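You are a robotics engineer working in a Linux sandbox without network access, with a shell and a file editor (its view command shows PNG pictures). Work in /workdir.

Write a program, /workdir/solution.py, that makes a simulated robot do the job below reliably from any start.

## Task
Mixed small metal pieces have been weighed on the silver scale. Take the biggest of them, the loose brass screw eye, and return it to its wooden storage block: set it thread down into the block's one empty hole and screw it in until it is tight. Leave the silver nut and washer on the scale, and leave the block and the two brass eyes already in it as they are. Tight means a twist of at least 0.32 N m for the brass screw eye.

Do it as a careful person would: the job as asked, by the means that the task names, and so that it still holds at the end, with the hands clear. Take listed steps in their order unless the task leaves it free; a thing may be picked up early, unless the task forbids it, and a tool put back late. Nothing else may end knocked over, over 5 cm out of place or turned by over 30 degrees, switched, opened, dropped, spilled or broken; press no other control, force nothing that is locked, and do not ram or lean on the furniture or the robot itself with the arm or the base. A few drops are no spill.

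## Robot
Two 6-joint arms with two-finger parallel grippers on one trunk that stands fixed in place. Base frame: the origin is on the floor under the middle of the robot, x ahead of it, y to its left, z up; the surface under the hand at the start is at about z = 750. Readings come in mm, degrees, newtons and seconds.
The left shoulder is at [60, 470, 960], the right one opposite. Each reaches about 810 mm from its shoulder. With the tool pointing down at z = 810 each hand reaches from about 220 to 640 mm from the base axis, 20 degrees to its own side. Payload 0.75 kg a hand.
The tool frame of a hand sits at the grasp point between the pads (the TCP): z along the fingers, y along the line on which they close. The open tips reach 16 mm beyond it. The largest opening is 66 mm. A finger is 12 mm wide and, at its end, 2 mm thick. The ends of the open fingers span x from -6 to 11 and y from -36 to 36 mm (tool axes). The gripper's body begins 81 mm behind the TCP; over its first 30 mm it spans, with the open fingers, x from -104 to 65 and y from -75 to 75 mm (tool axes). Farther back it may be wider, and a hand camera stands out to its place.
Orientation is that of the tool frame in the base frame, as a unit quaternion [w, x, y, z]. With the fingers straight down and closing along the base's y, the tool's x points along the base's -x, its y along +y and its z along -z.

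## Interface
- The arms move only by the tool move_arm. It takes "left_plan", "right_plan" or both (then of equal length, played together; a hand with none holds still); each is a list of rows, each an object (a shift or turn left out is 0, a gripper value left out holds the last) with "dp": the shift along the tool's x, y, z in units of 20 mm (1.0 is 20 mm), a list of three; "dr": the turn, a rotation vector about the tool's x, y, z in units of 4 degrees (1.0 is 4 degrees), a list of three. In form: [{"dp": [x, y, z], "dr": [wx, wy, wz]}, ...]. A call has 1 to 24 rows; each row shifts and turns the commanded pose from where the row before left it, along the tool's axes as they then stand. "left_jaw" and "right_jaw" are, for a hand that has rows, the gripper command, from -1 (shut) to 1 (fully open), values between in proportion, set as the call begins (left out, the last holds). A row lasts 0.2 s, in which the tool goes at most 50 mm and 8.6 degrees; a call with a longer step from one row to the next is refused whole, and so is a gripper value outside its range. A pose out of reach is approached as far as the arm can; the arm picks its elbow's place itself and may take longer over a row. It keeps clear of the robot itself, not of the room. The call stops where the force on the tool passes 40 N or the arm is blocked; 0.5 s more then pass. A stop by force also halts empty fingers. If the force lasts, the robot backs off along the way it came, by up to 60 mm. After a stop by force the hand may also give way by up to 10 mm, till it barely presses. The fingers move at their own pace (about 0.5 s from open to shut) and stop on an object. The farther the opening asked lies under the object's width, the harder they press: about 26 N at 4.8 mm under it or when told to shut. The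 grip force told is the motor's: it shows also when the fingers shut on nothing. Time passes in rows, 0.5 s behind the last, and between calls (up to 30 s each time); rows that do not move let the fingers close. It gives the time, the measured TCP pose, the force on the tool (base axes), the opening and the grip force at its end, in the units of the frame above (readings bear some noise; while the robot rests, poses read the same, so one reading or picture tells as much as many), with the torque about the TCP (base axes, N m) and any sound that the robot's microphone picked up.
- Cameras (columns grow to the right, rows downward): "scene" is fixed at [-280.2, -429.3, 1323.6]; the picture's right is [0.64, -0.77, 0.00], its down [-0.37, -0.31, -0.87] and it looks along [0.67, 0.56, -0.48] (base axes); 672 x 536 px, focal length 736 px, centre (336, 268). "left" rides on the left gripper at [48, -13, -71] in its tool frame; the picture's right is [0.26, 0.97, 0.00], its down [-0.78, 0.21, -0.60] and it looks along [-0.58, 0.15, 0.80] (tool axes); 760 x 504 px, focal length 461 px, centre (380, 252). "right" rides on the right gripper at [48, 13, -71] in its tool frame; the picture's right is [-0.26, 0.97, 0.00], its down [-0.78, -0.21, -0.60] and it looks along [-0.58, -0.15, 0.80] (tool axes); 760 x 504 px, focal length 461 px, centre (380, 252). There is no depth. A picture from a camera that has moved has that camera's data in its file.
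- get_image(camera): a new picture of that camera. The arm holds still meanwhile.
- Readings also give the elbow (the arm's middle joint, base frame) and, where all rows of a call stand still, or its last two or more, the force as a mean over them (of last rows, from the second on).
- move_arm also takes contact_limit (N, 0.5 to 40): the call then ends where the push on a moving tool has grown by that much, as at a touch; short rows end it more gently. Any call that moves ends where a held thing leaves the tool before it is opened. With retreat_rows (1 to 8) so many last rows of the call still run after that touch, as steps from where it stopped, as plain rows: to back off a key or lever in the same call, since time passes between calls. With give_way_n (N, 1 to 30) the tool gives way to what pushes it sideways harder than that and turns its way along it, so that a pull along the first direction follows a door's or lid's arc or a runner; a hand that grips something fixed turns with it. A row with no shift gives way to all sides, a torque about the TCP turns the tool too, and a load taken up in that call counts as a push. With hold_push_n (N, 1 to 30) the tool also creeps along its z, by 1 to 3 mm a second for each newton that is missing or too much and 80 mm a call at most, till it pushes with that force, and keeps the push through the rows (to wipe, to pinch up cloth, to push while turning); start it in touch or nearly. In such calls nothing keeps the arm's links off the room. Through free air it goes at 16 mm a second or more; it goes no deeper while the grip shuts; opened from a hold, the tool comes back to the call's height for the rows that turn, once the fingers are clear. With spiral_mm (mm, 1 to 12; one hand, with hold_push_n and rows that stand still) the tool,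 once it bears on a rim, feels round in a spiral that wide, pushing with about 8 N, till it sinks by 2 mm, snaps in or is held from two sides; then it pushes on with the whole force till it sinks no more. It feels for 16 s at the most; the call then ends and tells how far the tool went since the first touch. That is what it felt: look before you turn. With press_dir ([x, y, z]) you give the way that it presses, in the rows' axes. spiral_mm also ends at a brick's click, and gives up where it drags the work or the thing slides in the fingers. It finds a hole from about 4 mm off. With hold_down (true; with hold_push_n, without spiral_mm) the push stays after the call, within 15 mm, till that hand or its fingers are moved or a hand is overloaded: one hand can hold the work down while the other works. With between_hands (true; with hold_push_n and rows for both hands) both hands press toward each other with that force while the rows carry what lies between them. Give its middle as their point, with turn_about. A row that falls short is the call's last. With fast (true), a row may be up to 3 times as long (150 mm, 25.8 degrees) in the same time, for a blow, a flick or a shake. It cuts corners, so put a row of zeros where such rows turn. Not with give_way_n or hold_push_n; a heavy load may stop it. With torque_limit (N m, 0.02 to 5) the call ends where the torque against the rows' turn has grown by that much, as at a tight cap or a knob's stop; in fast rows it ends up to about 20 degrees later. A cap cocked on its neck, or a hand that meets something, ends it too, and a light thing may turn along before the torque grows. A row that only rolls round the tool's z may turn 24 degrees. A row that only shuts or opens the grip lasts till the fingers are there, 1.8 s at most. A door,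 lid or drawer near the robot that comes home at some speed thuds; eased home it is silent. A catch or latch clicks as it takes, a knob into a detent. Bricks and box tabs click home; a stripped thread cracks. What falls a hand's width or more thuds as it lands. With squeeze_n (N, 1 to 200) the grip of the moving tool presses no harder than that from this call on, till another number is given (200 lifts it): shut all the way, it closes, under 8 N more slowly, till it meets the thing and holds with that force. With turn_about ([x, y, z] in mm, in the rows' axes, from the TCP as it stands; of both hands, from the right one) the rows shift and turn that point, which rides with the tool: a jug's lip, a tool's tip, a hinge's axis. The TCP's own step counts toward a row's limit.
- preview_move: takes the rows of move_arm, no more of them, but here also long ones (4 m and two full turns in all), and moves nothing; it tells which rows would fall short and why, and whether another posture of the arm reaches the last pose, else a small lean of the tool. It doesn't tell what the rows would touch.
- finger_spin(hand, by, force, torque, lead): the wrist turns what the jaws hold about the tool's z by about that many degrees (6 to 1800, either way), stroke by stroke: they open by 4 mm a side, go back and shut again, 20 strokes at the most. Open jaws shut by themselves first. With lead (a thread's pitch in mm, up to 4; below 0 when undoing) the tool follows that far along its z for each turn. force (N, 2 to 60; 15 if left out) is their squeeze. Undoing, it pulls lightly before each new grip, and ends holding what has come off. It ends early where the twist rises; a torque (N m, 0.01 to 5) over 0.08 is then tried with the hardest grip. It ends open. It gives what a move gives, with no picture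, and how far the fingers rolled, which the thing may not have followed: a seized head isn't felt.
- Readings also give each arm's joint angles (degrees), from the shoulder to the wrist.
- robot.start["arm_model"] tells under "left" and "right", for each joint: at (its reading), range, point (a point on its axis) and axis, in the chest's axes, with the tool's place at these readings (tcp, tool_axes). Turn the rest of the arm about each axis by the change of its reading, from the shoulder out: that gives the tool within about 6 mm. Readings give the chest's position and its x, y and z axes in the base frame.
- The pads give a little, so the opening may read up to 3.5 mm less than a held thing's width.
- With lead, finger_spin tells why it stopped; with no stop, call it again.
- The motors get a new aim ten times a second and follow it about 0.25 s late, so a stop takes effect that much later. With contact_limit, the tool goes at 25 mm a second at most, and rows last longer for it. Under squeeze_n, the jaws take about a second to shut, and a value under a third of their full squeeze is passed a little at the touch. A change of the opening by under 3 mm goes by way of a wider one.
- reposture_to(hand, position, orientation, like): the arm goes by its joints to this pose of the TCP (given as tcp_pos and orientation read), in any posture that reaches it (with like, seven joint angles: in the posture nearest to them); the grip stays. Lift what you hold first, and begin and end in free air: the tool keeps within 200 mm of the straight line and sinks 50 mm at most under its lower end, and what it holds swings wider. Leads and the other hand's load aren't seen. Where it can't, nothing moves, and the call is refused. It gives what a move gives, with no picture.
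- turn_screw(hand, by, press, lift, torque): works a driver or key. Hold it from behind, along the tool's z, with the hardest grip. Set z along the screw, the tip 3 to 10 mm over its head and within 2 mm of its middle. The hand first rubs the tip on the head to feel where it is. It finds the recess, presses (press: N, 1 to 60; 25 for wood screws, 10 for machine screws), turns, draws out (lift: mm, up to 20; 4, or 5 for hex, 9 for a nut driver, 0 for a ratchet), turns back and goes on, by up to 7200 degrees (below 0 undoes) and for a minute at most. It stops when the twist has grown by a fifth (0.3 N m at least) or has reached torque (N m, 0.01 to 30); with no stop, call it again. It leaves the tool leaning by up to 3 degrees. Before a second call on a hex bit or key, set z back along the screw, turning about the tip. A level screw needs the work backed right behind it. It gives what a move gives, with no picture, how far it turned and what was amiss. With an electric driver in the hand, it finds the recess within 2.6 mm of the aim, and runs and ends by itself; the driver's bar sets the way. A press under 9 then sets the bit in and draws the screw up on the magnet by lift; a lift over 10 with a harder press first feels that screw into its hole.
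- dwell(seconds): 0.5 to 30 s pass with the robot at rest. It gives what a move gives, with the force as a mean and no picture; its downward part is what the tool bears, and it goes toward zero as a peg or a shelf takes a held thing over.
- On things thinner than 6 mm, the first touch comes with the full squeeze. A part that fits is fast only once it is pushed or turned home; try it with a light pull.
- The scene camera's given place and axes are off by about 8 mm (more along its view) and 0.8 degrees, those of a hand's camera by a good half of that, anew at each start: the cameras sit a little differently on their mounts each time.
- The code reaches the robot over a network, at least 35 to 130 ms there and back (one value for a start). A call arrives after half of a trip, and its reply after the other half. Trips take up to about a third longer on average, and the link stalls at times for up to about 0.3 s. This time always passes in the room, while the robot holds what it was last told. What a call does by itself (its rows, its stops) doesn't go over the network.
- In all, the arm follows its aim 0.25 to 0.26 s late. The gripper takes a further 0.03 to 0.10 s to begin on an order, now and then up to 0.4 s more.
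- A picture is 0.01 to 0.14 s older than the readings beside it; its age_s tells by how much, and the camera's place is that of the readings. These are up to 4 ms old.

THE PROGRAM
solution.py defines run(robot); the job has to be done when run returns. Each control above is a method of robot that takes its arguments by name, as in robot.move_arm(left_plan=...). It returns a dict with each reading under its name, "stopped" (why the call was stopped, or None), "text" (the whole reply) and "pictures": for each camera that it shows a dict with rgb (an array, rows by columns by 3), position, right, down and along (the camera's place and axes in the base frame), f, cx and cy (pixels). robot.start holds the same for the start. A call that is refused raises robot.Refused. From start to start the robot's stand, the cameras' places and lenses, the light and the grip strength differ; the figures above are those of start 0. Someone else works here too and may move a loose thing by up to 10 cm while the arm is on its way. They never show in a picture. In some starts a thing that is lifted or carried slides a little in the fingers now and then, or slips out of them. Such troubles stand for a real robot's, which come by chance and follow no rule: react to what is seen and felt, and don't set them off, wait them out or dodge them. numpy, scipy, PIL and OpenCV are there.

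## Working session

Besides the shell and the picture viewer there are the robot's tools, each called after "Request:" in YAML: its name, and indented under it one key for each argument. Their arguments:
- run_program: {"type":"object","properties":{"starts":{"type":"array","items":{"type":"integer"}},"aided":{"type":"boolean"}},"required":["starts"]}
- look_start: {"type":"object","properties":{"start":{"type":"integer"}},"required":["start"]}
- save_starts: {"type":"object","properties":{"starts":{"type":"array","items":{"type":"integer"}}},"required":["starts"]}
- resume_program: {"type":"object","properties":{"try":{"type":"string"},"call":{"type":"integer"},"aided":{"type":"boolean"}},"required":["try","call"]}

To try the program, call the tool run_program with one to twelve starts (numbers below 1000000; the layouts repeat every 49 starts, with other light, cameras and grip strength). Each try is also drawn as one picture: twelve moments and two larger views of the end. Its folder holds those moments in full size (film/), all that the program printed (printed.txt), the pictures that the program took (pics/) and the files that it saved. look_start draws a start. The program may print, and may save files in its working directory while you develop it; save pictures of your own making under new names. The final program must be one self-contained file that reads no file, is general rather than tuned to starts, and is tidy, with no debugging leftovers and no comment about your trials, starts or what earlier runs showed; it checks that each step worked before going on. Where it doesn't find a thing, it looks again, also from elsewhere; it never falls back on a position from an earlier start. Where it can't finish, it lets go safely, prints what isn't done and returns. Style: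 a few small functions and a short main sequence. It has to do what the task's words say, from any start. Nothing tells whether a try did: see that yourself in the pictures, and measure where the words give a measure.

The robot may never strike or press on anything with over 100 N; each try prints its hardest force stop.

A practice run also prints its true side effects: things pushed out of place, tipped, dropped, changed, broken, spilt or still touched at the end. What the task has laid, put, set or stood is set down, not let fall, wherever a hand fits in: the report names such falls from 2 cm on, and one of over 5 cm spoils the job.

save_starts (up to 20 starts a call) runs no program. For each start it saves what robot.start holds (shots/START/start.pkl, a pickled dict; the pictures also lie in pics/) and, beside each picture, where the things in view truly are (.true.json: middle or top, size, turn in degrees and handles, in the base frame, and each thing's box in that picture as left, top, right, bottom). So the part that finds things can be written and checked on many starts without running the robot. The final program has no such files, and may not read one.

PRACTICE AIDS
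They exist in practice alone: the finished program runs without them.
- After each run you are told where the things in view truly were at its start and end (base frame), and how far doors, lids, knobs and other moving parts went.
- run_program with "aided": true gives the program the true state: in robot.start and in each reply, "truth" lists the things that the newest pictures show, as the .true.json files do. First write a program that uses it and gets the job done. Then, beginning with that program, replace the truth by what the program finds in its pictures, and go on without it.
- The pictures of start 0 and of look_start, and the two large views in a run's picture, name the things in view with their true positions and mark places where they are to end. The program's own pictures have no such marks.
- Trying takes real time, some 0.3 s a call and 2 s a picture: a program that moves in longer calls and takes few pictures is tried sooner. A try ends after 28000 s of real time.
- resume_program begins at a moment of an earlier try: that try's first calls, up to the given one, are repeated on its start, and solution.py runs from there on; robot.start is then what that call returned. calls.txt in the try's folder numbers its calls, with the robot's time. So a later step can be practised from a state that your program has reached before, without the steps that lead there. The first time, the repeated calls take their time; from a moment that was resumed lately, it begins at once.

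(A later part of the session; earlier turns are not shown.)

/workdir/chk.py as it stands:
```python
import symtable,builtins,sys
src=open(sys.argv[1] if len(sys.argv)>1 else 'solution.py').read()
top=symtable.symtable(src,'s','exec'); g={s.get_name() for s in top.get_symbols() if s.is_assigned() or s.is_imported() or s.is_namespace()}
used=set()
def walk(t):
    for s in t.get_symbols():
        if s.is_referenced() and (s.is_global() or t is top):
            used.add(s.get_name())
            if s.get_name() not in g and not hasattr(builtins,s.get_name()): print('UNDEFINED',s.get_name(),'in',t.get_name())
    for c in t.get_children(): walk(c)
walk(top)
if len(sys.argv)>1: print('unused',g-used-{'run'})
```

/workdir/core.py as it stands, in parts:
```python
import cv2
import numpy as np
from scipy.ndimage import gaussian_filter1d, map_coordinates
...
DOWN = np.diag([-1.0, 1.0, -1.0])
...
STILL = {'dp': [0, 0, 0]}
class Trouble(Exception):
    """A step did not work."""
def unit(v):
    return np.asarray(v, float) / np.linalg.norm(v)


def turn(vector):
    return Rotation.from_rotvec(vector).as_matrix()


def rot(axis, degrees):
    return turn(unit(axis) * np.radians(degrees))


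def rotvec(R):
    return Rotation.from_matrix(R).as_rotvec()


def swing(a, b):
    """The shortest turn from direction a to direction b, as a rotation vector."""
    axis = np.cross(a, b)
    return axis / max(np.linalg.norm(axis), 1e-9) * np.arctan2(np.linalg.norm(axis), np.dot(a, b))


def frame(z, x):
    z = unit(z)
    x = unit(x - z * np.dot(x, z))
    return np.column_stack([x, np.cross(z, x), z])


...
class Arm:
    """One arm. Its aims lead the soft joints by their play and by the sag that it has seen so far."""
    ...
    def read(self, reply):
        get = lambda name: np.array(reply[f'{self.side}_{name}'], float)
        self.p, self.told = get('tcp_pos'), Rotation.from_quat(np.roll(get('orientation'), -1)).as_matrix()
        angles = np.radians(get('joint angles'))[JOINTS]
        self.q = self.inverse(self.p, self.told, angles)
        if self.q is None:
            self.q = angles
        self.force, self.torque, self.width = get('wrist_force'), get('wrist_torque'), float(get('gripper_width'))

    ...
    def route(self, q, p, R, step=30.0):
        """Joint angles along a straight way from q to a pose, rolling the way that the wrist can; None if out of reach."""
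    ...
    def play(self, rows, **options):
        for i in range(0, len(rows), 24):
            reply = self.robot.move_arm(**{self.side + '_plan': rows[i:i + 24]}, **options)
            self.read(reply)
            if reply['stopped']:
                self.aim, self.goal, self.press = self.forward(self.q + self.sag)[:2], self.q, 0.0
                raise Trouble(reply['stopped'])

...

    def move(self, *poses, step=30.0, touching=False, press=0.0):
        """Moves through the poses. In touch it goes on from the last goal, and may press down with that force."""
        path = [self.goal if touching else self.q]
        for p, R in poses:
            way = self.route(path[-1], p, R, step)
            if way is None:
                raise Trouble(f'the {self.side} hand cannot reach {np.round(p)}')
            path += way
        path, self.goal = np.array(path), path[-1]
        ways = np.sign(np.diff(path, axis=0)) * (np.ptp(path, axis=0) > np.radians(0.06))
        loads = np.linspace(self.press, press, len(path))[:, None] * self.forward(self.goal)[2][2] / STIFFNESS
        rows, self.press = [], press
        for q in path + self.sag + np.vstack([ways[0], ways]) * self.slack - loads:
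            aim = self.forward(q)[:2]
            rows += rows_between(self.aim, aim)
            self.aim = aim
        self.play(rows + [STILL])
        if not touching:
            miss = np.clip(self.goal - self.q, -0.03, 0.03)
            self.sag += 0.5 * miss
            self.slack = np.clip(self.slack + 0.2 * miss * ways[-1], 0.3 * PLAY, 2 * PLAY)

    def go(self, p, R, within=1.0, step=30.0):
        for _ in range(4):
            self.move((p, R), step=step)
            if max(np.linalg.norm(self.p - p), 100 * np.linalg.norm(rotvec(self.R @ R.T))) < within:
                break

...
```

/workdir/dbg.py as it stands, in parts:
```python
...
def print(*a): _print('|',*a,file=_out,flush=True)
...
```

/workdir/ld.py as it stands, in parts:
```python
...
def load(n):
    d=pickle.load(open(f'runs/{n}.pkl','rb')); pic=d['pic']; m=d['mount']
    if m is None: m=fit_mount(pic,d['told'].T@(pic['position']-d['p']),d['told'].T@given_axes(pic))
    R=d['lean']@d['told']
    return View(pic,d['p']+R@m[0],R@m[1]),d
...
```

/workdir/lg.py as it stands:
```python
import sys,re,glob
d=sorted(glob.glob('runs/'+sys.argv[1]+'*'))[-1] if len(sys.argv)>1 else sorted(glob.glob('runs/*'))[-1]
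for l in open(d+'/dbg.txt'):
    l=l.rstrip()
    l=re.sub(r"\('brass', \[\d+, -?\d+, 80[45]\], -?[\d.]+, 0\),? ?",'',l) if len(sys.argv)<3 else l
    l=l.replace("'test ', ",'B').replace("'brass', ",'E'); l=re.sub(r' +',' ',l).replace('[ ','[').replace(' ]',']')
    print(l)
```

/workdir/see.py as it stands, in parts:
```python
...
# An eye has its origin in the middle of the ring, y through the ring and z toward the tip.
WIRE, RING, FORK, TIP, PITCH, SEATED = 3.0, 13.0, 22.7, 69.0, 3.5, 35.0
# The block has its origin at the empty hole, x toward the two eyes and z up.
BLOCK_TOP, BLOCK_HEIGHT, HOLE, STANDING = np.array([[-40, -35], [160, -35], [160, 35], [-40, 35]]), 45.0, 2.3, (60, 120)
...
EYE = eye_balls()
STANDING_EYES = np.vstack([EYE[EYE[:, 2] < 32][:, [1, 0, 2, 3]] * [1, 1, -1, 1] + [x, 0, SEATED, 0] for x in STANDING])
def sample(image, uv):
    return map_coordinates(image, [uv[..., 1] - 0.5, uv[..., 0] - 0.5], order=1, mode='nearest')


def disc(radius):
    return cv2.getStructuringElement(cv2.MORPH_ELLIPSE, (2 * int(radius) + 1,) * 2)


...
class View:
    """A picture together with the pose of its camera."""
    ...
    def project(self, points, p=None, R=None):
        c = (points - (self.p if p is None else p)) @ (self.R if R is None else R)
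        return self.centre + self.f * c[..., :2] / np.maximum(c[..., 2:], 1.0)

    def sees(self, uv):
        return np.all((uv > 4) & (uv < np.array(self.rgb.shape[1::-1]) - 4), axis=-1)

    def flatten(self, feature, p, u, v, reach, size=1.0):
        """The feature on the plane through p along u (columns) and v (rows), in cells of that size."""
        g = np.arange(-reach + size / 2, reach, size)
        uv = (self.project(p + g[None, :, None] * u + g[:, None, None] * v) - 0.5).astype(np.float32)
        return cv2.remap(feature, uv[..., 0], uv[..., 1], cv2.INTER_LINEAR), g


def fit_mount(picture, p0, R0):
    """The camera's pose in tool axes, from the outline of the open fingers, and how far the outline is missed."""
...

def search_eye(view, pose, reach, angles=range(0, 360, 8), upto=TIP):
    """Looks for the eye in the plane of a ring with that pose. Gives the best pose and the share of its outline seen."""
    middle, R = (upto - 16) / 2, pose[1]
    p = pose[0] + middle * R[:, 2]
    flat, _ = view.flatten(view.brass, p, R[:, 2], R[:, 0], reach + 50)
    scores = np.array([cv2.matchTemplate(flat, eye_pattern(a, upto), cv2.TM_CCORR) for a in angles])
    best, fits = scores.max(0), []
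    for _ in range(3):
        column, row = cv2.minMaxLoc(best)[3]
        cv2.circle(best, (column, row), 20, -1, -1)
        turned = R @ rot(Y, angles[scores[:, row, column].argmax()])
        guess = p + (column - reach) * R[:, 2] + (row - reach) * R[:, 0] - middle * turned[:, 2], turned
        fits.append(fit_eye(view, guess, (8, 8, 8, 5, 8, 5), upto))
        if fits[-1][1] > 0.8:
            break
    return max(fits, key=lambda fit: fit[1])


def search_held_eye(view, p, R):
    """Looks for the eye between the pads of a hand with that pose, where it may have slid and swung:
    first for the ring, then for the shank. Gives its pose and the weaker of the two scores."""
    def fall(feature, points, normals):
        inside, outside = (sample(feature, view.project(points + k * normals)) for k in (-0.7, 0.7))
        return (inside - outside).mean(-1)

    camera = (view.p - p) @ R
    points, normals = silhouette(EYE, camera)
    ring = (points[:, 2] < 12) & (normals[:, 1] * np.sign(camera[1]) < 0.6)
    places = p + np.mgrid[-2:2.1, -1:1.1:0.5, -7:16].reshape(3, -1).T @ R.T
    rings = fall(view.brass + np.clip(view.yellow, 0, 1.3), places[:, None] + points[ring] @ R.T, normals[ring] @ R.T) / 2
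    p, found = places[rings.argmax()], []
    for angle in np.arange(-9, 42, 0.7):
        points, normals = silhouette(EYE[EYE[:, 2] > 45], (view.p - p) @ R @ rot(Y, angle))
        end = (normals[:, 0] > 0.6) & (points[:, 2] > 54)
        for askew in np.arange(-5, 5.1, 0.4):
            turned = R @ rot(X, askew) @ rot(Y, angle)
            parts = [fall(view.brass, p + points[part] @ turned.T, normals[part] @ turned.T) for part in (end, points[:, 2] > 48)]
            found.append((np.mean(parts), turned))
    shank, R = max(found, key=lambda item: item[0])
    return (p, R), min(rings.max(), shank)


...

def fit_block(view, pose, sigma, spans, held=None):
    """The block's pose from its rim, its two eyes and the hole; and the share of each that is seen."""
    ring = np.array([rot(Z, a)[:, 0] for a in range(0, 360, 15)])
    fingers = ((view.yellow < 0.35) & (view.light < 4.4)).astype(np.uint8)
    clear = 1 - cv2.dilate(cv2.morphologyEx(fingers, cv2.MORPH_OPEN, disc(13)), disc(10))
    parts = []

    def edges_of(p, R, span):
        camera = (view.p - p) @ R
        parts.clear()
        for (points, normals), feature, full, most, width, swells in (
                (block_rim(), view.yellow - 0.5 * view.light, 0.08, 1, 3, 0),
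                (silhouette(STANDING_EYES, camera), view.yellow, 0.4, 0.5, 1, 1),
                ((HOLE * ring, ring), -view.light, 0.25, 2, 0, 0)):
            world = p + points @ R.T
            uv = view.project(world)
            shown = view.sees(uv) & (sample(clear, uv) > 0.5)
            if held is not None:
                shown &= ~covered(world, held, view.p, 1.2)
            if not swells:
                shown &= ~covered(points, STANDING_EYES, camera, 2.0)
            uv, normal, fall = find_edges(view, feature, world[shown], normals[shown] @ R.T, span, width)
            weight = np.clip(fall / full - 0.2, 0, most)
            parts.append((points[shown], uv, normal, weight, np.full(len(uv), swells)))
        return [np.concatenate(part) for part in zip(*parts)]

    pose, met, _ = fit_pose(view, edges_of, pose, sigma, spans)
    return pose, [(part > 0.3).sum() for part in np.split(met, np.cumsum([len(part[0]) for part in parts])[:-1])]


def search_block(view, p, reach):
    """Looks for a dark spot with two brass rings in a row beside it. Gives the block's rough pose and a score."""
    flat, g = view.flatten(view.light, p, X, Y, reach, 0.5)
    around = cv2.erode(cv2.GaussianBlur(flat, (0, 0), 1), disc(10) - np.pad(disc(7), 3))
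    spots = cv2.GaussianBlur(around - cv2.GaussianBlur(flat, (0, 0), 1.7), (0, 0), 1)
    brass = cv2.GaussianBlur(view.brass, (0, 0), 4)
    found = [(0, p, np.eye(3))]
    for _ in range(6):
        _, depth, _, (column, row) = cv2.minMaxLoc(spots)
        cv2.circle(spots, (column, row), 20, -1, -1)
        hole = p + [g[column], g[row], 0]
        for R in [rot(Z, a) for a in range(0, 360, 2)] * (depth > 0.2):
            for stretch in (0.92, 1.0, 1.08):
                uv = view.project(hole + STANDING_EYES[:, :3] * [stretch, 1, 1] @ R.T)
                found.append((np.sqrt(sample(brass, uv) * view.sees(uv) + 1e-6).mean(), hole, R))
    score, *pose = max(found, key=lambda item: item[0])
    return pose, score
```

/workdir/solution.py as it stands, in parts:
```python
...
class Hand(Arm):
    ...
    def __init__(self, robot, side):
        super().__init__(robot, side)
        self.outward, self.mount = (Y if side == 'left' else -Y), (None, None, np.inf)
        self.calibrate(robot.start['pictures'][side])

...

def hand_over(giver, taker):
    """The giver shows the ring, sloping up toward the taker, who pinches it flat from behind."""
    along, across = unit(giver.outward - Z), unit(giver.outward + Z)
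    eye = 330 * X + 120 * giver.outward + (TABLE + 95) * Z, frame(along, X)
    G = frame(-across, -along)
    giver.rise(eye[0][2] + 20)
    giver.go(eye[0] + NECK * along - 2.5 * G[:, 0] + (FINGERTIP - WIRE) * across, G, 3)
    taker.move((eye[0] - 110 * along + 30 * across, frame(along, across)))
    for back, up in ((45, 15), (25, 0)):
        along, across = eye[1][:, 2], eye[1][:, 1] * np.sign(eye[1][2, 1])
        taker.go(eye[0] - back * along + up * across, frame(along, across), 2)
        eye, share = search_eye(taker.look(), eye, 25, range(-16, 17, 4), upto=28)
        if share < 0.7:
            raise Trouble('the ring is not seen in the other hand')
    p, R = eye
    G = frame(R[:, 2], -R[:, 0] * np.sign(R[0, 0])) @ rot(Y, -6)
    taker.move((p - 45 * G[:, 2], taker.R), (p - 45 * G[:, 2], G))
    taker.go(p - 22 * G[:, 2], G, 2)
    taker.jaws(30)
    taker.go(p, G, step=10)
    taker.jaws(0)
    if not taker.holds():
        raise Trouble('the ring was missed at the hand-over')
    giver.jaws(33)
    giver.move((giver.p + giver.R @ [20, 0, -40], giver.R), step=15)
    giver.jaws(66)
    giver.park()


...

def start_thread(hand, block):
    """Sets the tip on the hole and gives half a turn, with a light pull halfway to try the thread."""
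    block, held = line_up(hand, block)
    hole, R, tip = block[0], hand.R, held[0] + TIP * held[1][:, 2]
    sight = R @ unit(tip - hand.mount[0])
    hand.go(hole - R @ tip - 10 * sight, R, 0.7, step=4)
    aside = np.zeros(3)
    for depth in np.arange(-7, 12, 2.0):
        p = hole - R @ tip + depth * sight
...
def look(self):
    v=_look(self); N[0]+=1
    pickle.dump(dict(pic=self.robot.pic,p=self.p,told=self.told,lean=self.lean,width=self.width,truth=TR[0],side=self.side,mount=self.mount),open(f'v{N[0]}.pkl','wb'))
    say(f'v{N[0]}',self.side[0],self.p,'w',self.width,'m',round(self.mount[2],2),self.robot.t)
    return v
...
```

```bash
cd /workdir && python3 lg.py 026 x | grep -E "^v[0-9]+ r|inspect" | sed -E 's/.*\]\], ([0-9.]+)\)$/  h=\1/; s/^(v[0-9]+) r.*\[\(B(.*)$/\1 \2/' | paste -sd' ' | sed 's/ v\([0-9]\)/\nv\1/g' | sed -E "s/\(E\[[0-9]+, -1[0-9][0-9], 804\], [-0-9.]+, 0\),? ?//g" | tail -22; python3 lg.py 026 | grep -E " r T \[" | sed -n '14,30p' | sed -E 's/.*err//' ; python3 - <<'E'
import pickle,numpy as np
s=pickle.load(open('/workdir/shots/0/start.pkl','rb'));print(s['arm_model']['right']['range'])
E
```

```text
v13 [311, -120, 775], -91.0, 1), (E[313, -62, 842], -75.0, 1), (E[311, -121, 807], -91.0, 1), (E[310, -181, 805], -91.0, 1)]
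v14 [311, -127, 772], -91.0, 0), (E[312, -67, 837], -164.0, 0), ]   h=66.39
v15 [311, -126, 772], -92.0, 0), (E[312, -66, 835], 16.0, 0), ]   h=64.90
v16 [310, -126, 772], -91.0, 0), (E[312, -66, 833], -164.0, 0), ]   h=63.13
v17 [310, -125, 772], -91.0, 0), (E[311, -65, 831], 16.0, 0), ]   h=61.50
v18 [310, -125, 772], -91.0, 0), (E[311, -65, 830], -164.0, 0), ]   h=59.40
v19 [309, -124, 772], -92.0, 0), (E[311, -64, 828], 16.0, 0), ]   h=57.97
v20 [309, -124, 772], -91.0, 0), (E[311, -64, 826], -164.0, 0), ]   h=56.12
v21 [309, -123, 772], -91.0, 0), (E[311, -63, 825], 16.0, 0), ]   h=54.47
v22 [309, -122, 772], -91.0, 0), (E[310, -63, 823], -164.0, 0), ]   h=52.55
v23 [308, -123, 772], -91.0, 0), (E[310, -63, 821], 16.0, 0), ]   h=51.27
v24 [308, -123, 772], -91.0, 0), (E[310, -63, 820], -164.0, 0), ]   h=49.17
v25 [308, -121, 772], -91.0, 0), (E[310, -62, 818], 16.0, 0), ]   h=47.81
v26 [308, -121, 772], -91.0, 0), (E[309, -61, 816], -164.0, 0), ]   h=45.88
v27 [307, -121, 772], -91.0, 0), (E[309, -61, 814], 16.0, 0), ]   h=44.26
v28 [307, -121, 772], -91.0, 0), (E[308, -61, 813], -164.0, 0), ]   h=42.40
v29 [307, -121, 772], -91.0, 0), (E[309, -61, 811], 16.0, 0), ]   h=40.87
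v30 [308, -119, 772], -91.0, 0), (E[309, -59, 809], -164.0, 0), ]   h=38.93
v31 [308, -119, 772], -91.0, 0), (E[309, -59, 808], 16.0, 0), ]   h=37.39
v32 [307, -120, 772], -92.0, 0), (E[309, -60, 806], -153.0, 0), ]   h=35.65
v33 [296, -122, 772], -101.0, 0), (E[308, -63, 804], 2.0, 0), ]   h=35.02
v34 [267, -107, 772], -130.0, 0), (E[305, -61, 804], -38.0, 0), ]
 [0.77 -0.8 -0.24] [-0. 0.2 0.4] F [1. 1.4 9.8] tz 0.11 w 5.2 q6 129
 [0.22 -0.45 -0.7] [-0.2 -0. 0.2] F [0.3 -0.6 7.1] tz 0.11 w 5.5 q6 130
 [0.51 0.01 -0.24] [0. 0.1 0.6] F [4.2 4.3 6.8] tz 0.06 w 5.5 q6 129
 [0.52 0.71 -0.52] [0.1 -0.1 0.2] F [5.9 8.1 9.2] tz 0.06 w 5.0 q6 130
 [0.73 0.06 -0.24] [-0. -0. 0.4] F [2.8 3.5 8.3] tz 0.06 w 4.9 q6 129
 [1.22 -1.1 0.6] [-0.2 -0. 0.2] F [-0.6 -2. 9.8] tz 0.03 w 5.3 q6 130
 [0.66 -1.1 0.12] [-0.3 0. 0.] F [2.6 3.1 9.1] tz 0.05 w 5.3 q6 130
 [-0.39 -0.01 -0.42] [-0.1 0.1 0.2] F [2.2 2.8 8.] tz 0.1 w 5.1 q6 130
 [1.39 0.01 0.09] [0.1 -0.1 0.2] F [5.9 7.2 11.3] tz 0.07 w 5.1 q6 130
 [0.61 0.59 0.09] [0.2 -0.1 0.1] F [3. 4.8 8.4] tz 0.07 w 5.0 q6 130
 [0.73 -0.3 1.19] [0.1 0.2 0.3] F [2.3 3.5 9.7] tz 0.09 w 5.1 q6 129
 [0.03 0.32 -0.84] [-0. 0.2 0.2] F [-3.7 -4.2 4.8] tz 0.1 w 5.2 q6 130
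 [0.42 0.12 -0.68] [-0. 0.2 0.2] F [1.1 -0.1 6.1] tz 0.05 w 5.0 q6 130
 [0.84 -0.12 0.24] [-0. -0. -0.2] F [2.5 2.9 9.4] tz 0.04 w 5.2 q6 130
 [1.82 1.07 -0.09] [0.2 -0.2 -0.2] F [0.7 1.3 7.] tz 0.05 w 5.1 q6 130
 [0.06 0.83 0.28] [0.1 0.2 0.4] F [2. 1.6 9.2] tz 0.06 w 5.0 q6 130
 [0.54 -0.45 0.78] [-0.2 -0.2 0.5] F [-4.8 -6.3 -9.] tz 0.09 w 5.1 q6 130
[[-175.0, 175.0], [-104.0, 70.0], [0.0, 0.0], [2.0, 178.0], [-175.0, 175.0], [-105.0, 126.0], [-175.0, 175.0]]
```

```bash
cd /workdir && cp job.py job_old.py && cp see.py see_old.py && python3 - <<'E'
import re
s=open('see.py').read()
s=s.replace("3.0, 13.0, 22.7, 69.0, 3.5, 35.0","3.0, 13.0, 22.7, 69.0, 3.4, 35.0")
a=s.index('def search_block')
s=s[:a]+'''def search_block(view, p, reach, holes=()):
    """Looks for two brass rings in a row beside a dark spot, or beside a known hole. Gives a rough pose and a score."""
    flat, g = view.flatten(view.light, p, X, Y, reach, 0.5)
    around = cv2.erode(cv2.GaussianBlur(flat, (0, 0), 1), disc(10) - np.pad(disc(7), 3))
    spots = cv2.GaussianBlur(around - cv2.GaussianBlur(flat, (0, 0), 1.7), (0, 0), 1)
    holes, brass, found = list(holes), cv2.GaussianBlur(view.brass, (0, 0), 4), [(0, p, np.eye(3))]
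    for _ in range(6):
        _, depth, _, (column, row) = cv2.minMaxLoc(spots)
        cv2.circle(spots, (column, row), 20, -1, -1)
        if depth > 0.2:
            holes.append(p + [g[column], g[row], 0])
    for hole, angle, stretch in product(holes, range(0, 360, 2), (0.92, 1.0, 1.08)):
        R = rot(Z, angle)
        uv = view.project(hole + STANDING_EYES[:, :3] * [stretch, 1, 1] @ R.T)
        found.append((np.sqrt(sample(brass, uv) * view.sees(uv) + 1e-6).mean(), hole, R))
    score, *pose = max(found, key=lambda item: item[0])
    return pose, score
'''
open('see.py','w').write(s)
s=open('core.py').read()
s=s.replace("import cv2\n","from itertools import product\n\nimport cv2\n",1)
s=s.replace("""            reply = self.robot.move_arm(**{self.side + '_plan': rows[i:i + 24]}, **options)
""","""            try:
                reply = self.robot.move_arm(**{self.side + '_plan': rows[i:i + 24]}, **options)
            except self.robot.Refused as refusal:
                reply = {**self.reply, 'stopped': str(refusal)}
""")
s=s.replace("""        get = lambda name: np.array(reply[f'{self.side}_{name}'], float)
""","""        self.reply, get = reply, lambda name: np.array(reply[f'{self.side}_{name}'], float)
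""")
open('core.py','w').write(s)
E
cat > job.py <<'E'


# ---------------------------------------------------------------- doing

TABLE, FINGERTIP, NECK = 750.0, 17.0, 35.0
TRAVEL = TABLE + 185
GLANCE = DOWN @ rot(Y, 24)
# Torques in N m: the twist that counts as tight, and what pressed fingertips roughly drag on the block.
TIGHT, DRAG = 0.32, 0.36


class Hand(Arm):
    """An arm with its camera, whose mount is taken from the picture that shows the open fingers best.
    It keeps where it last saw the block, how the block was headed before the work, and the drags it has felt."""

    def __init__(self, robot, side):
        super().__init__(robot, side)
        self.outward, self.mount = (Y if side == 'left' else -Y), (None, None, np.inf)
        self.block, self.heading, self.drags = None, None, [DRAG] * 3
        self.calibrate(robot.start['pictures'][side])

    def calibrate(self, picture):
        axes = Rotation.from_matrix(np.column_stack([picture[k] for k in ('right', 'down', 'along')])).as_matrix()
        mount = fit_mount(picture, (picture['position'] - self.p) @ self.told, self.told.T @ axes)
        self.mount = min(self.mount, mount, key=lambda item: item[2])

    def look(self):
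        picture = self.robot.get_image(camera=self.side)['pictures'][self.side]
        if self.width > 65 and self.mount[2] > 0.35:
            self.calibrate(picture)
        return View(picture, self.p + self.R @ self.mount[0], self.R @ self.mount[1])

    def look_at(self, point, distance):
        """Looks down at a point through the part of the picture that the fingers leave free."""
        self.go(point - GLANCE @ (self.mount[0] + self.mount[1] @ unit([0, -0.27, 1]) * distance), GLANCE, 6)
        return self.look()

    def holds(self):
        return 2.5 < self.width < 9

    def let_go(self, aside=0):
        if self.width < 60:
            self.jaws(33)
            self.move((self.p + self.R @ [aside, 0, -55], self.R), step=15)
            self.jaws(66)

    def park(self):
        self.rise(TRAVEL)
        self.move((330 * X + 290 * self.outward + (TRAVEL + 40) * Z, DOWN))


def scan(hand):
    """Views of the hand's side of the table, each with the point that it is aimed at."""
    hand.rise(TRAVEL)
    for x, y, distance in ((330, 150, 360), (330, 20, 300), (330, 290, 300), (250, 150, 260), (420, 150, 260)):
        point = x * X + y * hand.outward + TABLE * Z
        yield hand.look_at(point, distance), point


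def find_eye(hand):
    """The pose of the loose eye if it lies on this hand's side."""
    for view, point in scan(hand):
        for height in (12, BLOCK_HEIGHT):
            eye, share = search_eye(view, (point + height * Z, frame(X, Y)), 200)
            if share > 0.65:
                return eye
    return None


def neck_grip(hand, eye):
    """The hand's pose with its fingertips on the ground on both sides of the lying eye's neck; None if out of reach."""
    for askew in (0, 12, -12):
        G = frame(-Z, -eye[1][:, 2]) @ rot(Z, askew)
        p = eye[0] + NECK * eye[1][:, 2] - 2.5 * G[:, 0] + (FINGERTIP - WIRE) * Z
        if hand.route(hand.q, p, G) and hand.route(hand.q, p + 90 * Z + 55 * G[:, 0], G):
            return p, G
    return None


def pick(hand, eye):
    """Takes the lying eye by its neck, closing in look by look."""
    grip = neck_grip(hand, eye)
    for up, back, reach in ((90, 55, 110), (45, 45, 40), (20, 27, 15)):
        hand.go(grip[0] + up * Z + back * grip[1][:, 0], grip[1], 3)
        eye, share = search_eye(hand.look(), (eye[0], frame(eye[1][:, 2] * [1, 1, 0], eye[1][:, 0] * [1, 1, 0])), reach)
        grip = neck_grip(hand, eye)
        if share < 0.62 or grip is None:
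            raise Trouble('the loose eye is not where it was seen')
    p, G = grip
    hand.jaws(20)
    hand.go(p + 7 * Z, G)
    hand.move((p - 3 * Z, G), step=4, touching=True)
    hand.move((hand.p + 0.8 * Z, G), touching=True)
    hand.jaws(0)
    hand.move((hand.p + 40 * Z, G), step=12)
    if not hand.holds():
        raise Trouble('the fingers missed the eye')


def put_down(hand):
    """Lays the eye on the plainest patch of table that both hands reach. It swings flat between the slanted pads."""
    hand.rise(TRAVEL)
    middle, R = 300 * X + TABLE * Z, DOWN @ rot(Y, -35)
    view = hand.look_at(middle, 280)
    flat, g = view.flatten(view.light, middle, X, Y, 100)
    busy = cv2.GaussianBlur(cv2.morphologyEx(flat, cv2.MORPH_GRADIENT, disc(3)) ** 2, (0, 0), 25)
    spot = middle + g[55 + busy[55:145, 100].argmin()] * Y
    hand.go(spot + 30 * X + 100 * Z, R, 2)
    for height in range(88, 10, -6):
        hand.move((spot + 0.6 * (height - 50) * X + height * Z, R), step=6, touching=True)
        if hand.p[2] > TABLE + height + 7:
            break
    hand.let_go()


def hand_over(giver, taker):
    """The giver shows the ring, sloping up toward the taker, who pinches it flat from behind."""
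    along, across = unit(giver.outward - Z), unit(giver.outward + Z)
    eye = 330 * X + 120 * giver.outward + (TABLE + 95) * Z, frame(along, X)
    G = frame(-across, -along)
    giver.rise(eye[0][2] + 20)
    giver.go(eye[0] + NECK * along - 2.5 * G[:, 0] + (FINGERTIP - WIRE) * across, G, 3)
    taker.move((eye[0] - 110 * along + 30 * across, frame(along, across)))
    for back, up in ((45, 15), (25, 0)):
        along, across = eye[1][:, 2], eye[1][:, 1] * np.sign(eye[1][2, 1])
        taker.go(eye[0] - back * along + up * across, frame(along, across), 2)
        eye, share = search_eye(taker.look(), eye, 25, range(-16, 17, 4), upto=28)
        if share < 0.7:
            raise Trouble('the ring is not seen in the other hand')
    p, R = eye
    G = frame(R[:, 2], -R[:, 0] * np.sign(R[0, 0])) @ rot(Y, -6)
    taker.move((p - 45 * G[:, 2], taker.R), (p - 45 * G[:, 2], G))
    taker.go(p - 22 * G[:, 2], G, 2)
    taker.jaws(30)
    taker.go(p, G, step=10)
    taker.jaws(0)
    if not taker.holds():
        raise Trouble('the ring was missed at the hand-over')
    giver.let_go(aside=25)
    giver.park()


def fetch(left, right):
    """Brings the loose eye into the right hand by way of the left. From beyond the left's reach it is first laid nearer."""
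    right.park()
    for hand in (left, right, left):
        eye = find_eye(hand)
        if eye and neck_grip(hand, eye):
            pick(hand, eye)
            if hand is left:
                return hand_over(left, right)
            put_down(right)
        hand.park()
    raise Trouble('the loose eye is not found within reach')


def find_block(hand):
    """Finds the block anew, ending with a close look, and levels the hand by its top."""
    hand.rise(TRAVEL)
    hand.lean, hint, views = np.eye(3), hand.block, scan(hand)
    for _ in range(12):
        if hint is None:
            view, point = next(views, (None, None))
            if view is None:
                break
            guess, score = search_block(view, point + BLOCK_HEIGHT * Z, 250)
            hint = guess if score > 0.55 else None
            continue
        hand.go(hint[0] + hint[1] @ [30, 0, 0] - 35 * X + 140 * Z, DOWN, 4)
        view = hand.look()
        guess, score = search_block(view, hint[0], 160, [hint[0]])
        if score > 0.55:
            block, (rim, rings, hole) = fit_block(view, guess, (15, 15, 15, 5, 5, 5), (20, 12, 8, 5, 3, 3))
            if rim > 60 and rings > 120:
                hand.lean = turn(swing(block[1][:, 2], Z))
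                hand.block = hand.p + hand.lean @ (block[0] - hand.p), hand.lean @ block[1]
                return
        hint = guess if score > 0.55 and np.linalg.norm(guess[0] - hint[0]) > 20 else None
    raise Trouble('the block is not found')


def rolled(degrees):
    """The hand upright, that far into a stroke."""
    return DOWN @ rot(Z, degrees - 105)


def track_block(hand, view, eye, shift=0, tilt=0.3, hole_points=0):
    """Follows the block from its last pose, seen past the eye with that pose. Gives the place of the hole."""
    balls = np.c_[eye[0] + EYE[:, :3] @ eye[1].T, EYE[:, 3]]
    guess = hand.block[0] + shift, frame(Z, hand.block[1][:, 0])
    block, (rim, rings, hole) = fit_block(view, guess, (6, 6, 4, tilt, tilt, 4), (24, 12, 8, 5, 3, 3), balls)
    if rim + rings / 3 < 30 or hole < hole_points:
        raise Trouble('the block is not where it was seen')
    hand.block = block
    return block[0]


def line_up(hand):
    """Holds the eye upright with its tip close beside the hole. Gives the eye's pose in tool axes."""
    hand.go(hand.block[0] + (TIP + 35) * Z + rolled(0) @ [-10, 8, 0], rolled(0), 3)
    for _ in range(6):
        view = hand.look()
        eye, score = search_held_eye(view, hand.p, hand.R)
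        if score < 0.35:
            raise Trouble('the tip is not seen beyond the fingers')
        hole = track_block(hand, view, eye, hole_points=10)
        held = (eye[0] - hand.p) @ hand.R, hand.R.T @ eye[1]
        R, tip = turn(swing(rolled(0) @ held[1][:, 2], -Z)) @ rolled(0), held[0] + TIP * held[1][:, 2]
        p = hole - R @ (tip + 15 * unit(tip - hand.mount[0]) - 9 * Y)
        if np.linalg.norm(p - hand.p) < 5 and eye[1][2, 2] < -np.cos(np.radians(3)):
            return held
        hand.go(p, R, 1.5, step=10)
    raise Trouble('the tip does not settle over the hole')


def touch_down(hand, hole, tip):
    """Moves the tip along the camera's line of sight until it stands on the hole. Gives the tip as felt, in tool axes."""
    R, aside = hand.R, np.zeros(3)
    sight = R @ unit(tip - hand.mount[0])
    hand.go(hole - R @ tip - 10 * sight, R, 0.7, step=4)
    for depth in np.arange(-7, 12, 2.0):
        p = hole - R @ tip + depth * sight
        hand.move((p - aside, R), step=2, touching=True)
        reached = p + sight * (hand.p[2] - p[2]) / sight[2]
        if reached[2] - p[2] > 2.2:
            break
        aside += 0.7 * (hand.p - reached)
    return R.T @ (hole - reached), R


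def start_thread(hand):
    """Sets the tip on the hole and gives half a turn. Halfway, a light pull must take the block along."""
    held = line_up(hand)
    hole, hand.heading = hand.block[0], hand.block[1][:, 0]
    tip, R = touch_down(hand, hole, held[0] + TIP * held[1][:, 2])

    def poses(angles, lift):
        return [(hole - rot(-Z, a) @ R @ tip + (lift - PITCH * a / 360) * Z, rot(-Z, a) @ R) for a in angles]

    try:
        hand.move(*poses(range(0, 91, 15), -2.5), touching=True)
        (p, halfway), = poses([90], 0)
        places = []
        for pull in ([0, 0, 0], [3, 5, 6]):
            before = hand.p
            hand.move((p + pull, halfway), step=3, touching=True)
            eye = hand.p + hand.R @ held[0], hand.R @ held[1]
            places.append(track_block(hand, hand.look(), eye, len(places) * (hand.p - before), 1.0) - hand.p)
        if np.linalg.norm(places[1] - places[0]) > 3.5:
            raise Trouble('the thread did not take')
        hand.move(*poses([90], 0), step=3, touching=True)
        hand.move(*poses(range(90, 181, 15), 0), touching=True)
    except Trouble:
        hand.move(*poses(range(90, -61, -15), 1), touching=True)
        raise
    finally:
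        hand.block = hole, hand.block[1]
    return inspect(hand, TIP - PITCH / 2), 0


def inspect(hand, height):
    """Lets go of the ring after a stroke and looks at its face. Gives its height, as counted or as seen if that is less."""
    hand.jaws(46)
    p = hand.block[0] + height * Z
    hand.move((p, rolled(180)), (p + rolled(90) @ [10, 0, -25], rolled(90)))
    view = hand.look()
    hole = track_block(hand, view, (p, rolled(180)))
    eye, share = fit_eye(view, (hole + height * Z, rolled(180)), (2, 2, 3, 0.5, 0.5, 5), upto=30)
    if share < 0.5 or eye[0][2] - hole[2] > height + 3:
        raise Trouble('the eye is not seen going into the hole')
    return min(height, eye[0][2] - hole[2] + 1.5)


def grip_ring(hand, p, roll):
    hand.move((np.r_[p[:2], hand.p[2] - 10], rolled(roll)))
    hand.go(p, rolled(roll), 0.8, step=10)
    hand.jaws(0)
    if not hand.holds():
        raise Trouble('the fingers missed the ring')


def tighten(hand, start):
    """A stroke with the fingertips pressing the loose block down. Gives the twist beyond their drag if the eye seats."""
    p, press = hand.block[0] + FINGERTIP * Z, 14.0
    grip_ring(hand, p + 3 * Z, start)
    hand.move((p, rolled(start)), step=1, touching=True, press=press)
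    press += np.clip(32 - hand.force[2], 0, 16)
    hand.move((p - Z, rolled(start)), touching=True, press=press)
    roll, twists, twist = start, [], 0
    while (roll < 180 or twists) and len(twists) < 9 and twist < 1.45 * TIGHT:
        roll += 3 if twists else 5
        hand.move((p - Z, rolled(roll)), touching=True, press=press)
        rise = hand.torque[2] - np.median(hand.drags)
        twists = twists + [rise] if rise > (0.12 if twists else 0.24) else []
        twist = sum(sorted(twists)[-3:]) / 3
        if not twists and roll > start + 24:
            hand.drags.append(hand.torque[2])
    hand.move((p + Z, rolled(roll - 8 * bool(twists))), step=1, touching=True)
    return twist


def screw_in(hand, height, roll):
    """Turns the standing eye in, half turn by half turn, until it is tight. Ends with open fingers."""
    try:
        for _ in range(26):
            p, advance = hand.block[0] + height * Z, PITCH * (180 - roll) / 360
            if height - advance > SEATED + PITCH / 4:
                grip_ring(hand, p, roll)
                hand.move(*[(p - k * advance * Z, rolled(roll + k * (180 - roll))) for k in (0.5, 1)], touching=True)
            elif twist := tighten(hand, roll):
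                if twist > 1.15 * TIGHT:
                    return twist
                break
            height, roll = inspect(hand, max(height - advance, SEATED)), 0
        raise Trouble('the eye is not tight yet')
    finally:
        hand.let_go()


def survey(hand):
    """Looks at the block from above. Gives the height and roll of an eye that stands in the hole, or None."""
    find_block(hand)
    view, hole = hand.look(), hand.block[0]
    brass = lambda p, R: sample(view.brass, view.project(p + EYE[EYE[:, 2] < 30, :3] @ R.T)).mean()
    guesses = [(hole + height * Z, rolled(roll)) for height in np.arange(SEATED, TIP, 2) for roll in range(-90, 90, 6)]
    (p, R), share = fit_eye(view, max(guesses, key=lambda pose: brass(*pose)), (1, 1, 3, 0.5, 0.5, 5), upto=30)
    return (p[2] - hole[2] - 1, np.degrees(rotvec(rolled(0).T @ R)[2])) if share > 0.6 else None


def straighten(hand):
    """Surveys the block, and turns it back by the seated eye if that has taken it along. Gives what the survey gives."""
    for _ in range(3):
        ring = survey(hand)
        if ring is None or ring[0] > SEATED + 2 or hand.heading is None:
            break
        turned = np.degrees(swing(hand.block[1][:, 0], hand.heading)[2])
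        if abs(turned) < 12:
            break
        p, roll = hand.block[0] + SEATED * Z, ring[1] % 180
        try:
            grip_ring(hand, p, roll)
            hand.move((p, rolled(roll - turned)), touching=True)
        finally:
            hand.let_go()
    return ring


def regroup(left, right, keep=False):
    """Brings the hands clear and lays down what they hold. The right hand may keep an eye that it alone holds."""
    for hand in (left, right):
        hand.play([STILL] * 2)
    if left.holds() or not right.holds():
        right.let_go()
        right.park()
    for hand in (left, right):
        if hand is right and hand.holds() and keep:
            return
        if hand.holds():
            put_down(hand)
        hand.let_go()
        hand.park()


def run(robot):
    left, right = Hand(robot, 'left'), Hand(robot, 'right')
    for attempt in range(12):
        try:
            regroup(left, right, keep=attempt % 3 > 0)
            ring = None if right.holds() else straighten(right)
            if ring is None:
                if not right.holds():
                    fetch(left, right)
                find_block(right)
                ring = start_thread(right)
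            twist = screw_in(right, *ring)
            ring = straighten(right)
            if ring is None or ring[0] > SEATED + 2:
                raise Trouble('the eye is not seen seated')
            print(f'The eye is screwed in with about {twist:.2f} N m.')
            break
        except Trouble as trouble:
            print(f'Attempt {attempt + 1} broke off: {trouble}.')
    else:
        print('Not done: the eye is not screwed tight into the block.')
    try:
        regroup(left, right)
    except Trouble as trouble:
        print(f'Not done: the hands are not clear, since {trouble}.')
E
cat > dbg.py <<'E'


import pickle, time
np.set_printoptions(linewidth=220, suppress=True, precision=1)
_print=print; _out=open('dbg.txt','w'); N=[0]; TR=[None]; PR=[]; VERB=[0]
def flush():
    if PR: _print('   pressed',' '.join(PR),file=_out,flush=True); PR.clear()
def print(*a): say('|',*a)
def say(*a): flush(); _print(*a,file=_out,flush=True)
def short(r):
    return ' '.join(f"{'B' if 'block' in t['name'] else 'E'}{[int(c) for c in t['centre']]}y{t.get('yaw')}t{t.get('tilt')}".replace(' ','') for t in r.get('truth') or [] if 'block' in t['name'] or ('brass' in t['name'] and not OTHER(t,r)))
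def OTHER(t,r):
    b=[x for x in r['truth'] if 'block' in x['name']]
    if not b: return abs(t['centre'][2]-804)<1 and t['tilt']==0
    a=np.radians(b[0]['yaw']); d=np.array(t['centre'][:2])-b[0]['centre'][:2]; u=np.array([np.cos(a),np.sin(a)])
    return abs(t['centre'][2]-805)<4 and min(np.linalg.norm(d),np.linalg.norm(d-60*u))<6
class Spy:
    def __init__(s,robot): s.r=robot; s.start=robot.start; s.Refused=robot.Refused
    def get_image(s,**k):
        r=s.r.get_image(**k); s.pic=r['pictures'][k['camera']]; TR[0]=r.get('truth'); s.t=short(r); return r
    def move_arm(s,**k):
        try: r=s.r.move_arm(**k)
        except s.Refused as e: say('REFUSED',e); raise
        s.last=r
        if r['stopped']: say('STOPPED',r['stopped'],r['text'][:200].replace('\n',' '))
        snd=[l for l in r['text'].split('\n') if 'ound' in l or 'heard' in l]
        if snd: say('SOUND',snd)
        return r
_look=Hand.look
def look(self):
    v=_look(self); N[0]+=1
    pickle.dump(dict(pic=self.robot.pic,p=self.p,told=self.told,lean=self.lean,width=self.width,truth=TR[0],side=self.side,mount=self.mount,block=self.block),open(f'v{N[0]}.pkl','wb'))
    say(f'v{N[0]}',self.side[0],self.p.round(),'w',self.width,'m',round(self.mount[2],2),self.robot.t)
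    return v
Hand.look=look
def show(x):
    if isinstance(x,(tuple,list)) and len(x)==2 and np.shape(x[1])==(3,3): return f'[{x[0]} z{np.round(100*x[1][:,2]).astype(int)} x{np.round(100*x[1][:,0]).astype(int)}]'
    if isinstance(x,(tuple,list)): return '('+', '.join(show(i) for i in x)+')'
    if isinstance(x,(float,np.floating)): return f'{x:.2f}'
    return str(x)
def spy(name,enter=False):
    f=globals()[name]
    def g(*a,**k):
        if enter: say('>>',name)
        r=f(*a,**k)
        if r is not None or name=='survey': say('   ',name,show(r))
        return r
    globals()[name]=g
for n in ('search_eye','search_held_eye','search_block','fit_block','inspect','survey','tighten'): spy(n)
for n in ('pick','put_down','hand_over','start_thread','regroup'): spy(n,True)
_fit_eye=fit_eye
def fit_eye(view,pose,sigma,upto=TIP,spans=(10,6,4,3)):
    r=_fit_eye(view,pose,sigma,upto,spans)
    if upto==30: say('    ring',show(r))
    return r
_move=Arm.move
def move(self,*poses,**k):
    try: _move(self,*poses,**k)
    finally:
        p,R=poses[-1]
        if k.get('press'):
            if len(PR)<2: PR.append(f"[P{k['press']:.0f} F{self.force[2]:.0f} dz{self.p[2]-p[2]:.1f} q{np.degrees(self.q[5]):.0f} w{self.width}]")
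            else: PR.append(f"{100*self.torque[2]:.0f}"+(f"/F{self.force[2]:.0f}w{self.width}" if self.torque[2]>0.6 or len(PR)%12==0 else ''))
        elif k.get('touching') or VERB[0]: say('     ',self.side[0],'T' if k.get('touching') else 'm',np.round(p,1),'err',self.p-p,np.degrees(rotvec(self.R@R.T)).round(1),'F',self.force.round(),'tz',self.torque[2],'w',self.width,'q6',round(np.degrees(self.q[5])))
Arm.move=move
_jaws=Arm.jaws
def jaws(self,o):
    try: _jaws(self,o)
    finally:
        if o==0: say('      shut',self.side[0],self.width,self.p,self.force)
Arm.jaws=jaws
_run=run
def run(robot):
    try: _run(Spy(robot))
    except Exception:
        import traceback; say('CRASH',traceback.format_exc())
    flush()
E
cat > lg.py <<'E'
import sys,re,glob
# usage: lg.py NNN [level]   level 0: events only; 1: + looks; 2: all
for key in sys.argv[1].split(','):
  d=sorted(glob.glob('runs/'+key+'*'))[-1]; lv=int(sys.argv[2]) if len(sys.argv)>2 else 0
  print('==',d); last=''; hs=[]
  for l in open(d+'/dbg.txt'):
    l=re.sub(r' +',' ',l.rstrip()).replace('[ ','[').replace(' ]',']')
    if l.startswith('v'): last=l
    if lv==0:
        if l.startswith(('|','STOP','REF','SOUND','CRASH',' pressed',' tighten',' survey',' File')): print(l+('   @'+last if l.startswith(('|','STOP')) else ''))
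    elif lv==1:
        if not l.startswith((' r T',' l T',' shut')): print(l)
    else: print(l)
E
cat core.py see.py job.py > final.py && python3 chk.py final.py; cat core.py see.py job.py dbg.py > solution.py && python3 chk.py; cat ld.py | head -30; python3 --version
```

```text
unused set()
import pickle,glob,time,sys,os
exec(open('core.py').read()); exec(open('see.py' if os.path.exists('see.py') else 'vis.py').read())
np.set_printoptions(linewidth=220, suppress=True, precision=2)
def load(n):
    d=pickle.load(open(f'runs/{n}.pkl','rb')); pic=d['pic']; m=d['mount']
    if m is None: m=fit_mount(pic,d['told'].T@(pic['position']-d['p']),d['told'].T@given_axes(pic))
    R=d['lean']@d['told']
    return View(pic,d['p']+R@m[0],R@m[1]),d
def grid(ims,cols,sc=1,name='v/m.png'):
    ims=[np.dstack([i]*3) if i.ndim==2 else i for i in ims]; ims=[np.clip(i*255,0,255).astype('u1') if i.dtype!=np.uint8 else i for i in ims]
    while len(ims)%cols: ims.append(ims[0]*0)
    W=np.vstack([np.hstack(ims[i:i+cols]) for i in range(0,len(ims),cols)])
    cv2.imwrite(name,cv2.resize(W,None,fx=sc,fy=sc,interpolation=cv2.INTER_AREA)[...,::-1])
def dots(im,v,pts,col=(255,0,255),r=14):
    for u in v.project(pts):
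        if abs(u).max()<3000: cv2.circle(im,tuple(np.round((u-.5)*16).astype(int).tolist()),r,col,-1,cv2.LINE_AA,4)
def draw_eye(im,v,pose):
    p,R=pose; dots(im,v,p+silhouette(EYE,(v.p-p)@R)[0]@R.T,(0,0,255))
def draw_block(im,v,pose):
    p,R=pose; dots(im,v,p+np.vstack([block_rim()[0],silhouette(STANDING_EYES,(v.p-p)@R)[0],[0,0,0]])@R.T)
def true_eye(d):
    e=[t for t in d['truth'] if 'brass' in t['name'] and t['centre'][2]!=804]
    return (e[0]['centre'],e[0]['yaw'],e[0]['tilt']) if e else None
def given_axes(picture):
    return Rotation.from_matrix(np.column_stack([picture[k] for k in ('right', 'down', 'along')])).as_matrix()
Python 3.13.15
```

```bash
cd /workdir && python3 - <<'E'
s=open('job.py').read()
s=s.replace("""            self.jaws(33)
            self.move((self.p + self.R @ [aside""","""            self.jaws(max(self.width, 33))
            self.move((self.p + self.R @ [aside""")
s=s.replace("""def grip_ring(hand, p, roll):
""","""def grip_ring(hand, p, roll):
    if hand.width > 50:
        hand.jaws(36)
""")
open('job.py','w').write(s)
E
cat > mk.sh <<'E'
cat core.py see.py job.py > final.py && python3 chk.py final.py; cat core.py see.py job.py dbg.py $1 > solution.py && python3 chk.py
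E
sh mk.sh
```

```text
unused set()
```

Request:
run_program:
  starts: [7,8,9]
  aided: true

```text
start 7: the program ran to its end; ended at 589 s after 314 calls; force stops 0; side effects: none; picture: runs/027_start7/film.png
truly, at the start (base frame, mm): test block middle [310.0, -230.0, 772.0], turned -90.0 degrees; brass screw eye middle [330.0, 91.0, 771.0], turned -95.0 degrees; parts scale tare button middle [244.0, 55.0, 769.0], slid to -0.0 (shut 0.0, open 2.0); parts scale middle [330.0, 110.0, 759.0], turned -90.0 degrees; nut middle [390.0, 150.0, 772.0], turned -90.0 degrees; washer middle [290.0, 165.0, 769.0], turned -90.0 degrees; brass screw eye middle [310.0, -230.0, 804.0], turned -90.0 degrees; brass screw eye middle [310.0, -290.0, 804.0], turned -90.0 degrees; spring clamp middle [647.0, -59.0, 796.0], turned 60.0 degrees; clamp lever middle [662.0, -67.0, 796.0], turned to -0.0 degrees (shut 0.0, open 27.0); foam pad middle [685.0, -92.0, 770.0]; clamp tray middle [512.0, 310.0, 766.0], turned -90.0 degrees; capture button middle [525.0, -670.0, 784.0], slid to -0.0 (shut 0.0, open 2.0); screw eye middle [725.0, -56.0, 793.0], turned -109.0 degrees
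truly, at the end (base frame, mm): test block middle [294.0, -231.0, 772.0], turned -89.0 degrees; brass screw eye middle [295.0, -291.0, 804.0], turned -89.0 degrees; brass screw eye middle [294.0, -231.0, 804.0], turned -89.0 degrees; brass screw eye middle [293.0, -171.0, 804.0], turned 24.0 degrees; washer middle [290.0, 165.0, 769.0], turned -90.0 degrees; nut middle [390.0, 150.0, 772.0], turned -90.0 degrees; parts scale middle [330.0, 110.0, 759.0], turned -90.0 degrees; parts scale tare button middle [244.0, 55.0, 769.0], slid to -0.0 (shut 0.0, open 2.0); screw eye middle [646.0, -166.0, 793.0], turned -74.0 degrees; clamp lever middle [709.0, -182.0, 796.0], turned to -0.0 degrees (shut 0.0, open 27.0); spring clamp middle [708.0, -166.0, 796.0], turned 1.0 degrees
truly, parts that move: parts scale tare button slides from 0 (shut) to 2 (open) mm: -0 at the start, -0 to -0 on the way, -0 at the end; clamp lever turns from 0 (shut) to 27 (open) degrees: -0 at the start, -0 to -0 on the way, -0 at the end; capture button slides from 0 (shut) to 2 (open) mm: -0 at the start, -0 to -0 on the way, -0 at the end; clamp lever turns from 0 (shut) to 27 (open) degrees: -0 at the start, -0 to -0 on the way, -0 at the end; clamp lever turns from 0 (shut) to 27 (open) degrees: -0 at the start, -0 to -0 on the way, -0 at the end

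start 8: the program ran to its end; ended at 587 s after 317 calls; force stops 0; side effects: none; picture: runs/027_start8/film.png
truly, at the start (base frame, mm): test block middle [310.0, -180.0, 772.0], turned -90.0 degrees; brass screw eye middle [330.0, 141.0, 771.0], turned -95.0 degrees; brass screw eye middle [310.0, -240.0, 804.0], turned -90.0 degrees; brass screw eye middle [310.0, -180.0, 804.0], turned -90.0 degrees; parts scale tare button middle [244.0, 105.0, 769.0], slid to -0.0 (shut 0.0, open 2.0); parts scale middle [330.0, 160.0, 759.0], turned -90.0 degrees; nut middle [390.0, 200.0, 772.0], turned -90.0 degrees; washer middle [290.0, 215.0, 769.0], turned -90.0 degrees; spring clamp middle [647.0, -10.0, 796.0], turned 60.0 degrees; clamp lever middle [662.0, -17.0, 796.0], turned to -0.0 degrees (shut 0.0, open 27.0); screw eye middle [646.0, -117.0, 793.0], turned -75.0 degrees; clamp tray middle [512.0, 360.0, 766.0], turned -90.0 degrees; foam pad middle [685.0, -42.0, 770.0]; screw eye middle [725.0, -7.0, 793.0], turned -109.0 degrees
truly, at the end (base frame, mm): test block middle [312.0, -157.0, 772.0], turned -94.0 degrees; brass screw eye middle [307.0, -217.0, 804.0], turned -94.0 degrees; brass screw eye middle [312.0, -157.0, 804.0], turned -94.0 degrees; washer middle [290.0, 215.0, 769.0], turned -90.0 degrees; parts scale middle [330.0, 160.0, 759.0], turned -90.0 degrees; brass screw eye middle [316.0, -97.0, 804.0], turned 14.0 degrees; parts scale tare button middle [244.0, 105.0, 769.0], slid to -0.0 (shut 0.0, open 2.0); capture button middle [525.0, -620.0, 784.0], slid to -0.0 (shut 0.0, open 2.0)
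truly, parts that move: parts scale tare button slides from 0 (shut) to 2 (open) mm: -0 at the start, -0 to -0 on the way, -0 at the end; clamp lever turns from 0 (shut) to 27 (open) degrees: -0 at the start, -0 to -0 on the way, -0 at the end; clamp lever turns from 0 (shut) to 27 (open) degrees: -0 at the start, -0 to -0 on the way, -0 at the end; clamp lever turns from 0 (shut) to 27 (open) degrees: -0 at the start, -0 to -0 on the way, -0 at the end; capture button slides from 0 (shut) to 2 (open) mm: -0 at the start, -0 to -0 on the way, -0 at the end

start 9: the program ran to its end; ended at 604 s after 332 calls; force stops 0; side effects: none; picture: runs/027_start9/film.png
truly, at the start (base frame, mm): test block middle [310.0, -130.0, 772.0], turned -90.0 degrees; brass screw eye middle [310.0, -190.0, 804.0], turned -90.0 degrees; brass screw eye middle [310.0, -130.0, 804.0], turned -90.0 degrees; parts scale tare button middle [244.0, 155.0, 769.0], slid to -0.0 (shut 0.0, open 2.0); brass screw eye middle [330.0, 191.0, 771.0], turned -95.0 degrees; parts scale middle [330.0, 210.0, 759.0], turned -90.0 degrees; washer middle [290.0, 265.0, 769.0], turned -90.0 degrees; nut middle [390.0, 250.0, 772.0], turned -90.0 degrees
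truly, at the end (base frame, mm): test block middle [302.0, -122.0, 772.0], turned -90.0 degrees; brass screw eye middle [302.0, -182.0, 804.0], turned -90.0 degrees; washer middle [290.0, 265.0, 769.0], turned -90.0 degrees; nut middle [390.0, 250.0, 772.0], turned -90.0 degrees; parts scale middle [330.0, 210.0, 759.0], turned -90.0 degrees; brass screw eye middle [302.0, -122.0, 804.0], turned -90.0 degrees; parts scale tare button middle [244.0, 155.0, 769.0], slid to -0.0 (shut 0.0, open 2.0); brass screw eye middle [303.0, -62.0, 804.0], turned 5.0 degrees
truly, parts that move: parts scale tare button slides from 0 (shut) to 2 (open) mm: -0 at the start, -0 to -0 on the way, -0 at the end; clamp lever turns from 0 (shut) to 27 (open) degrees: -0 at the start, -0 to -0 on the way, -0 at the end; clamp lever turns from 0 (shut) to 27 (open) degrees: -0 at the start, -0 to -0 on the way, -0 at the end; clamp lever turns from 0 (shut) to 27 (open) degrees: -0 at the start, -0 to -0 on the way, -0 at the end
```

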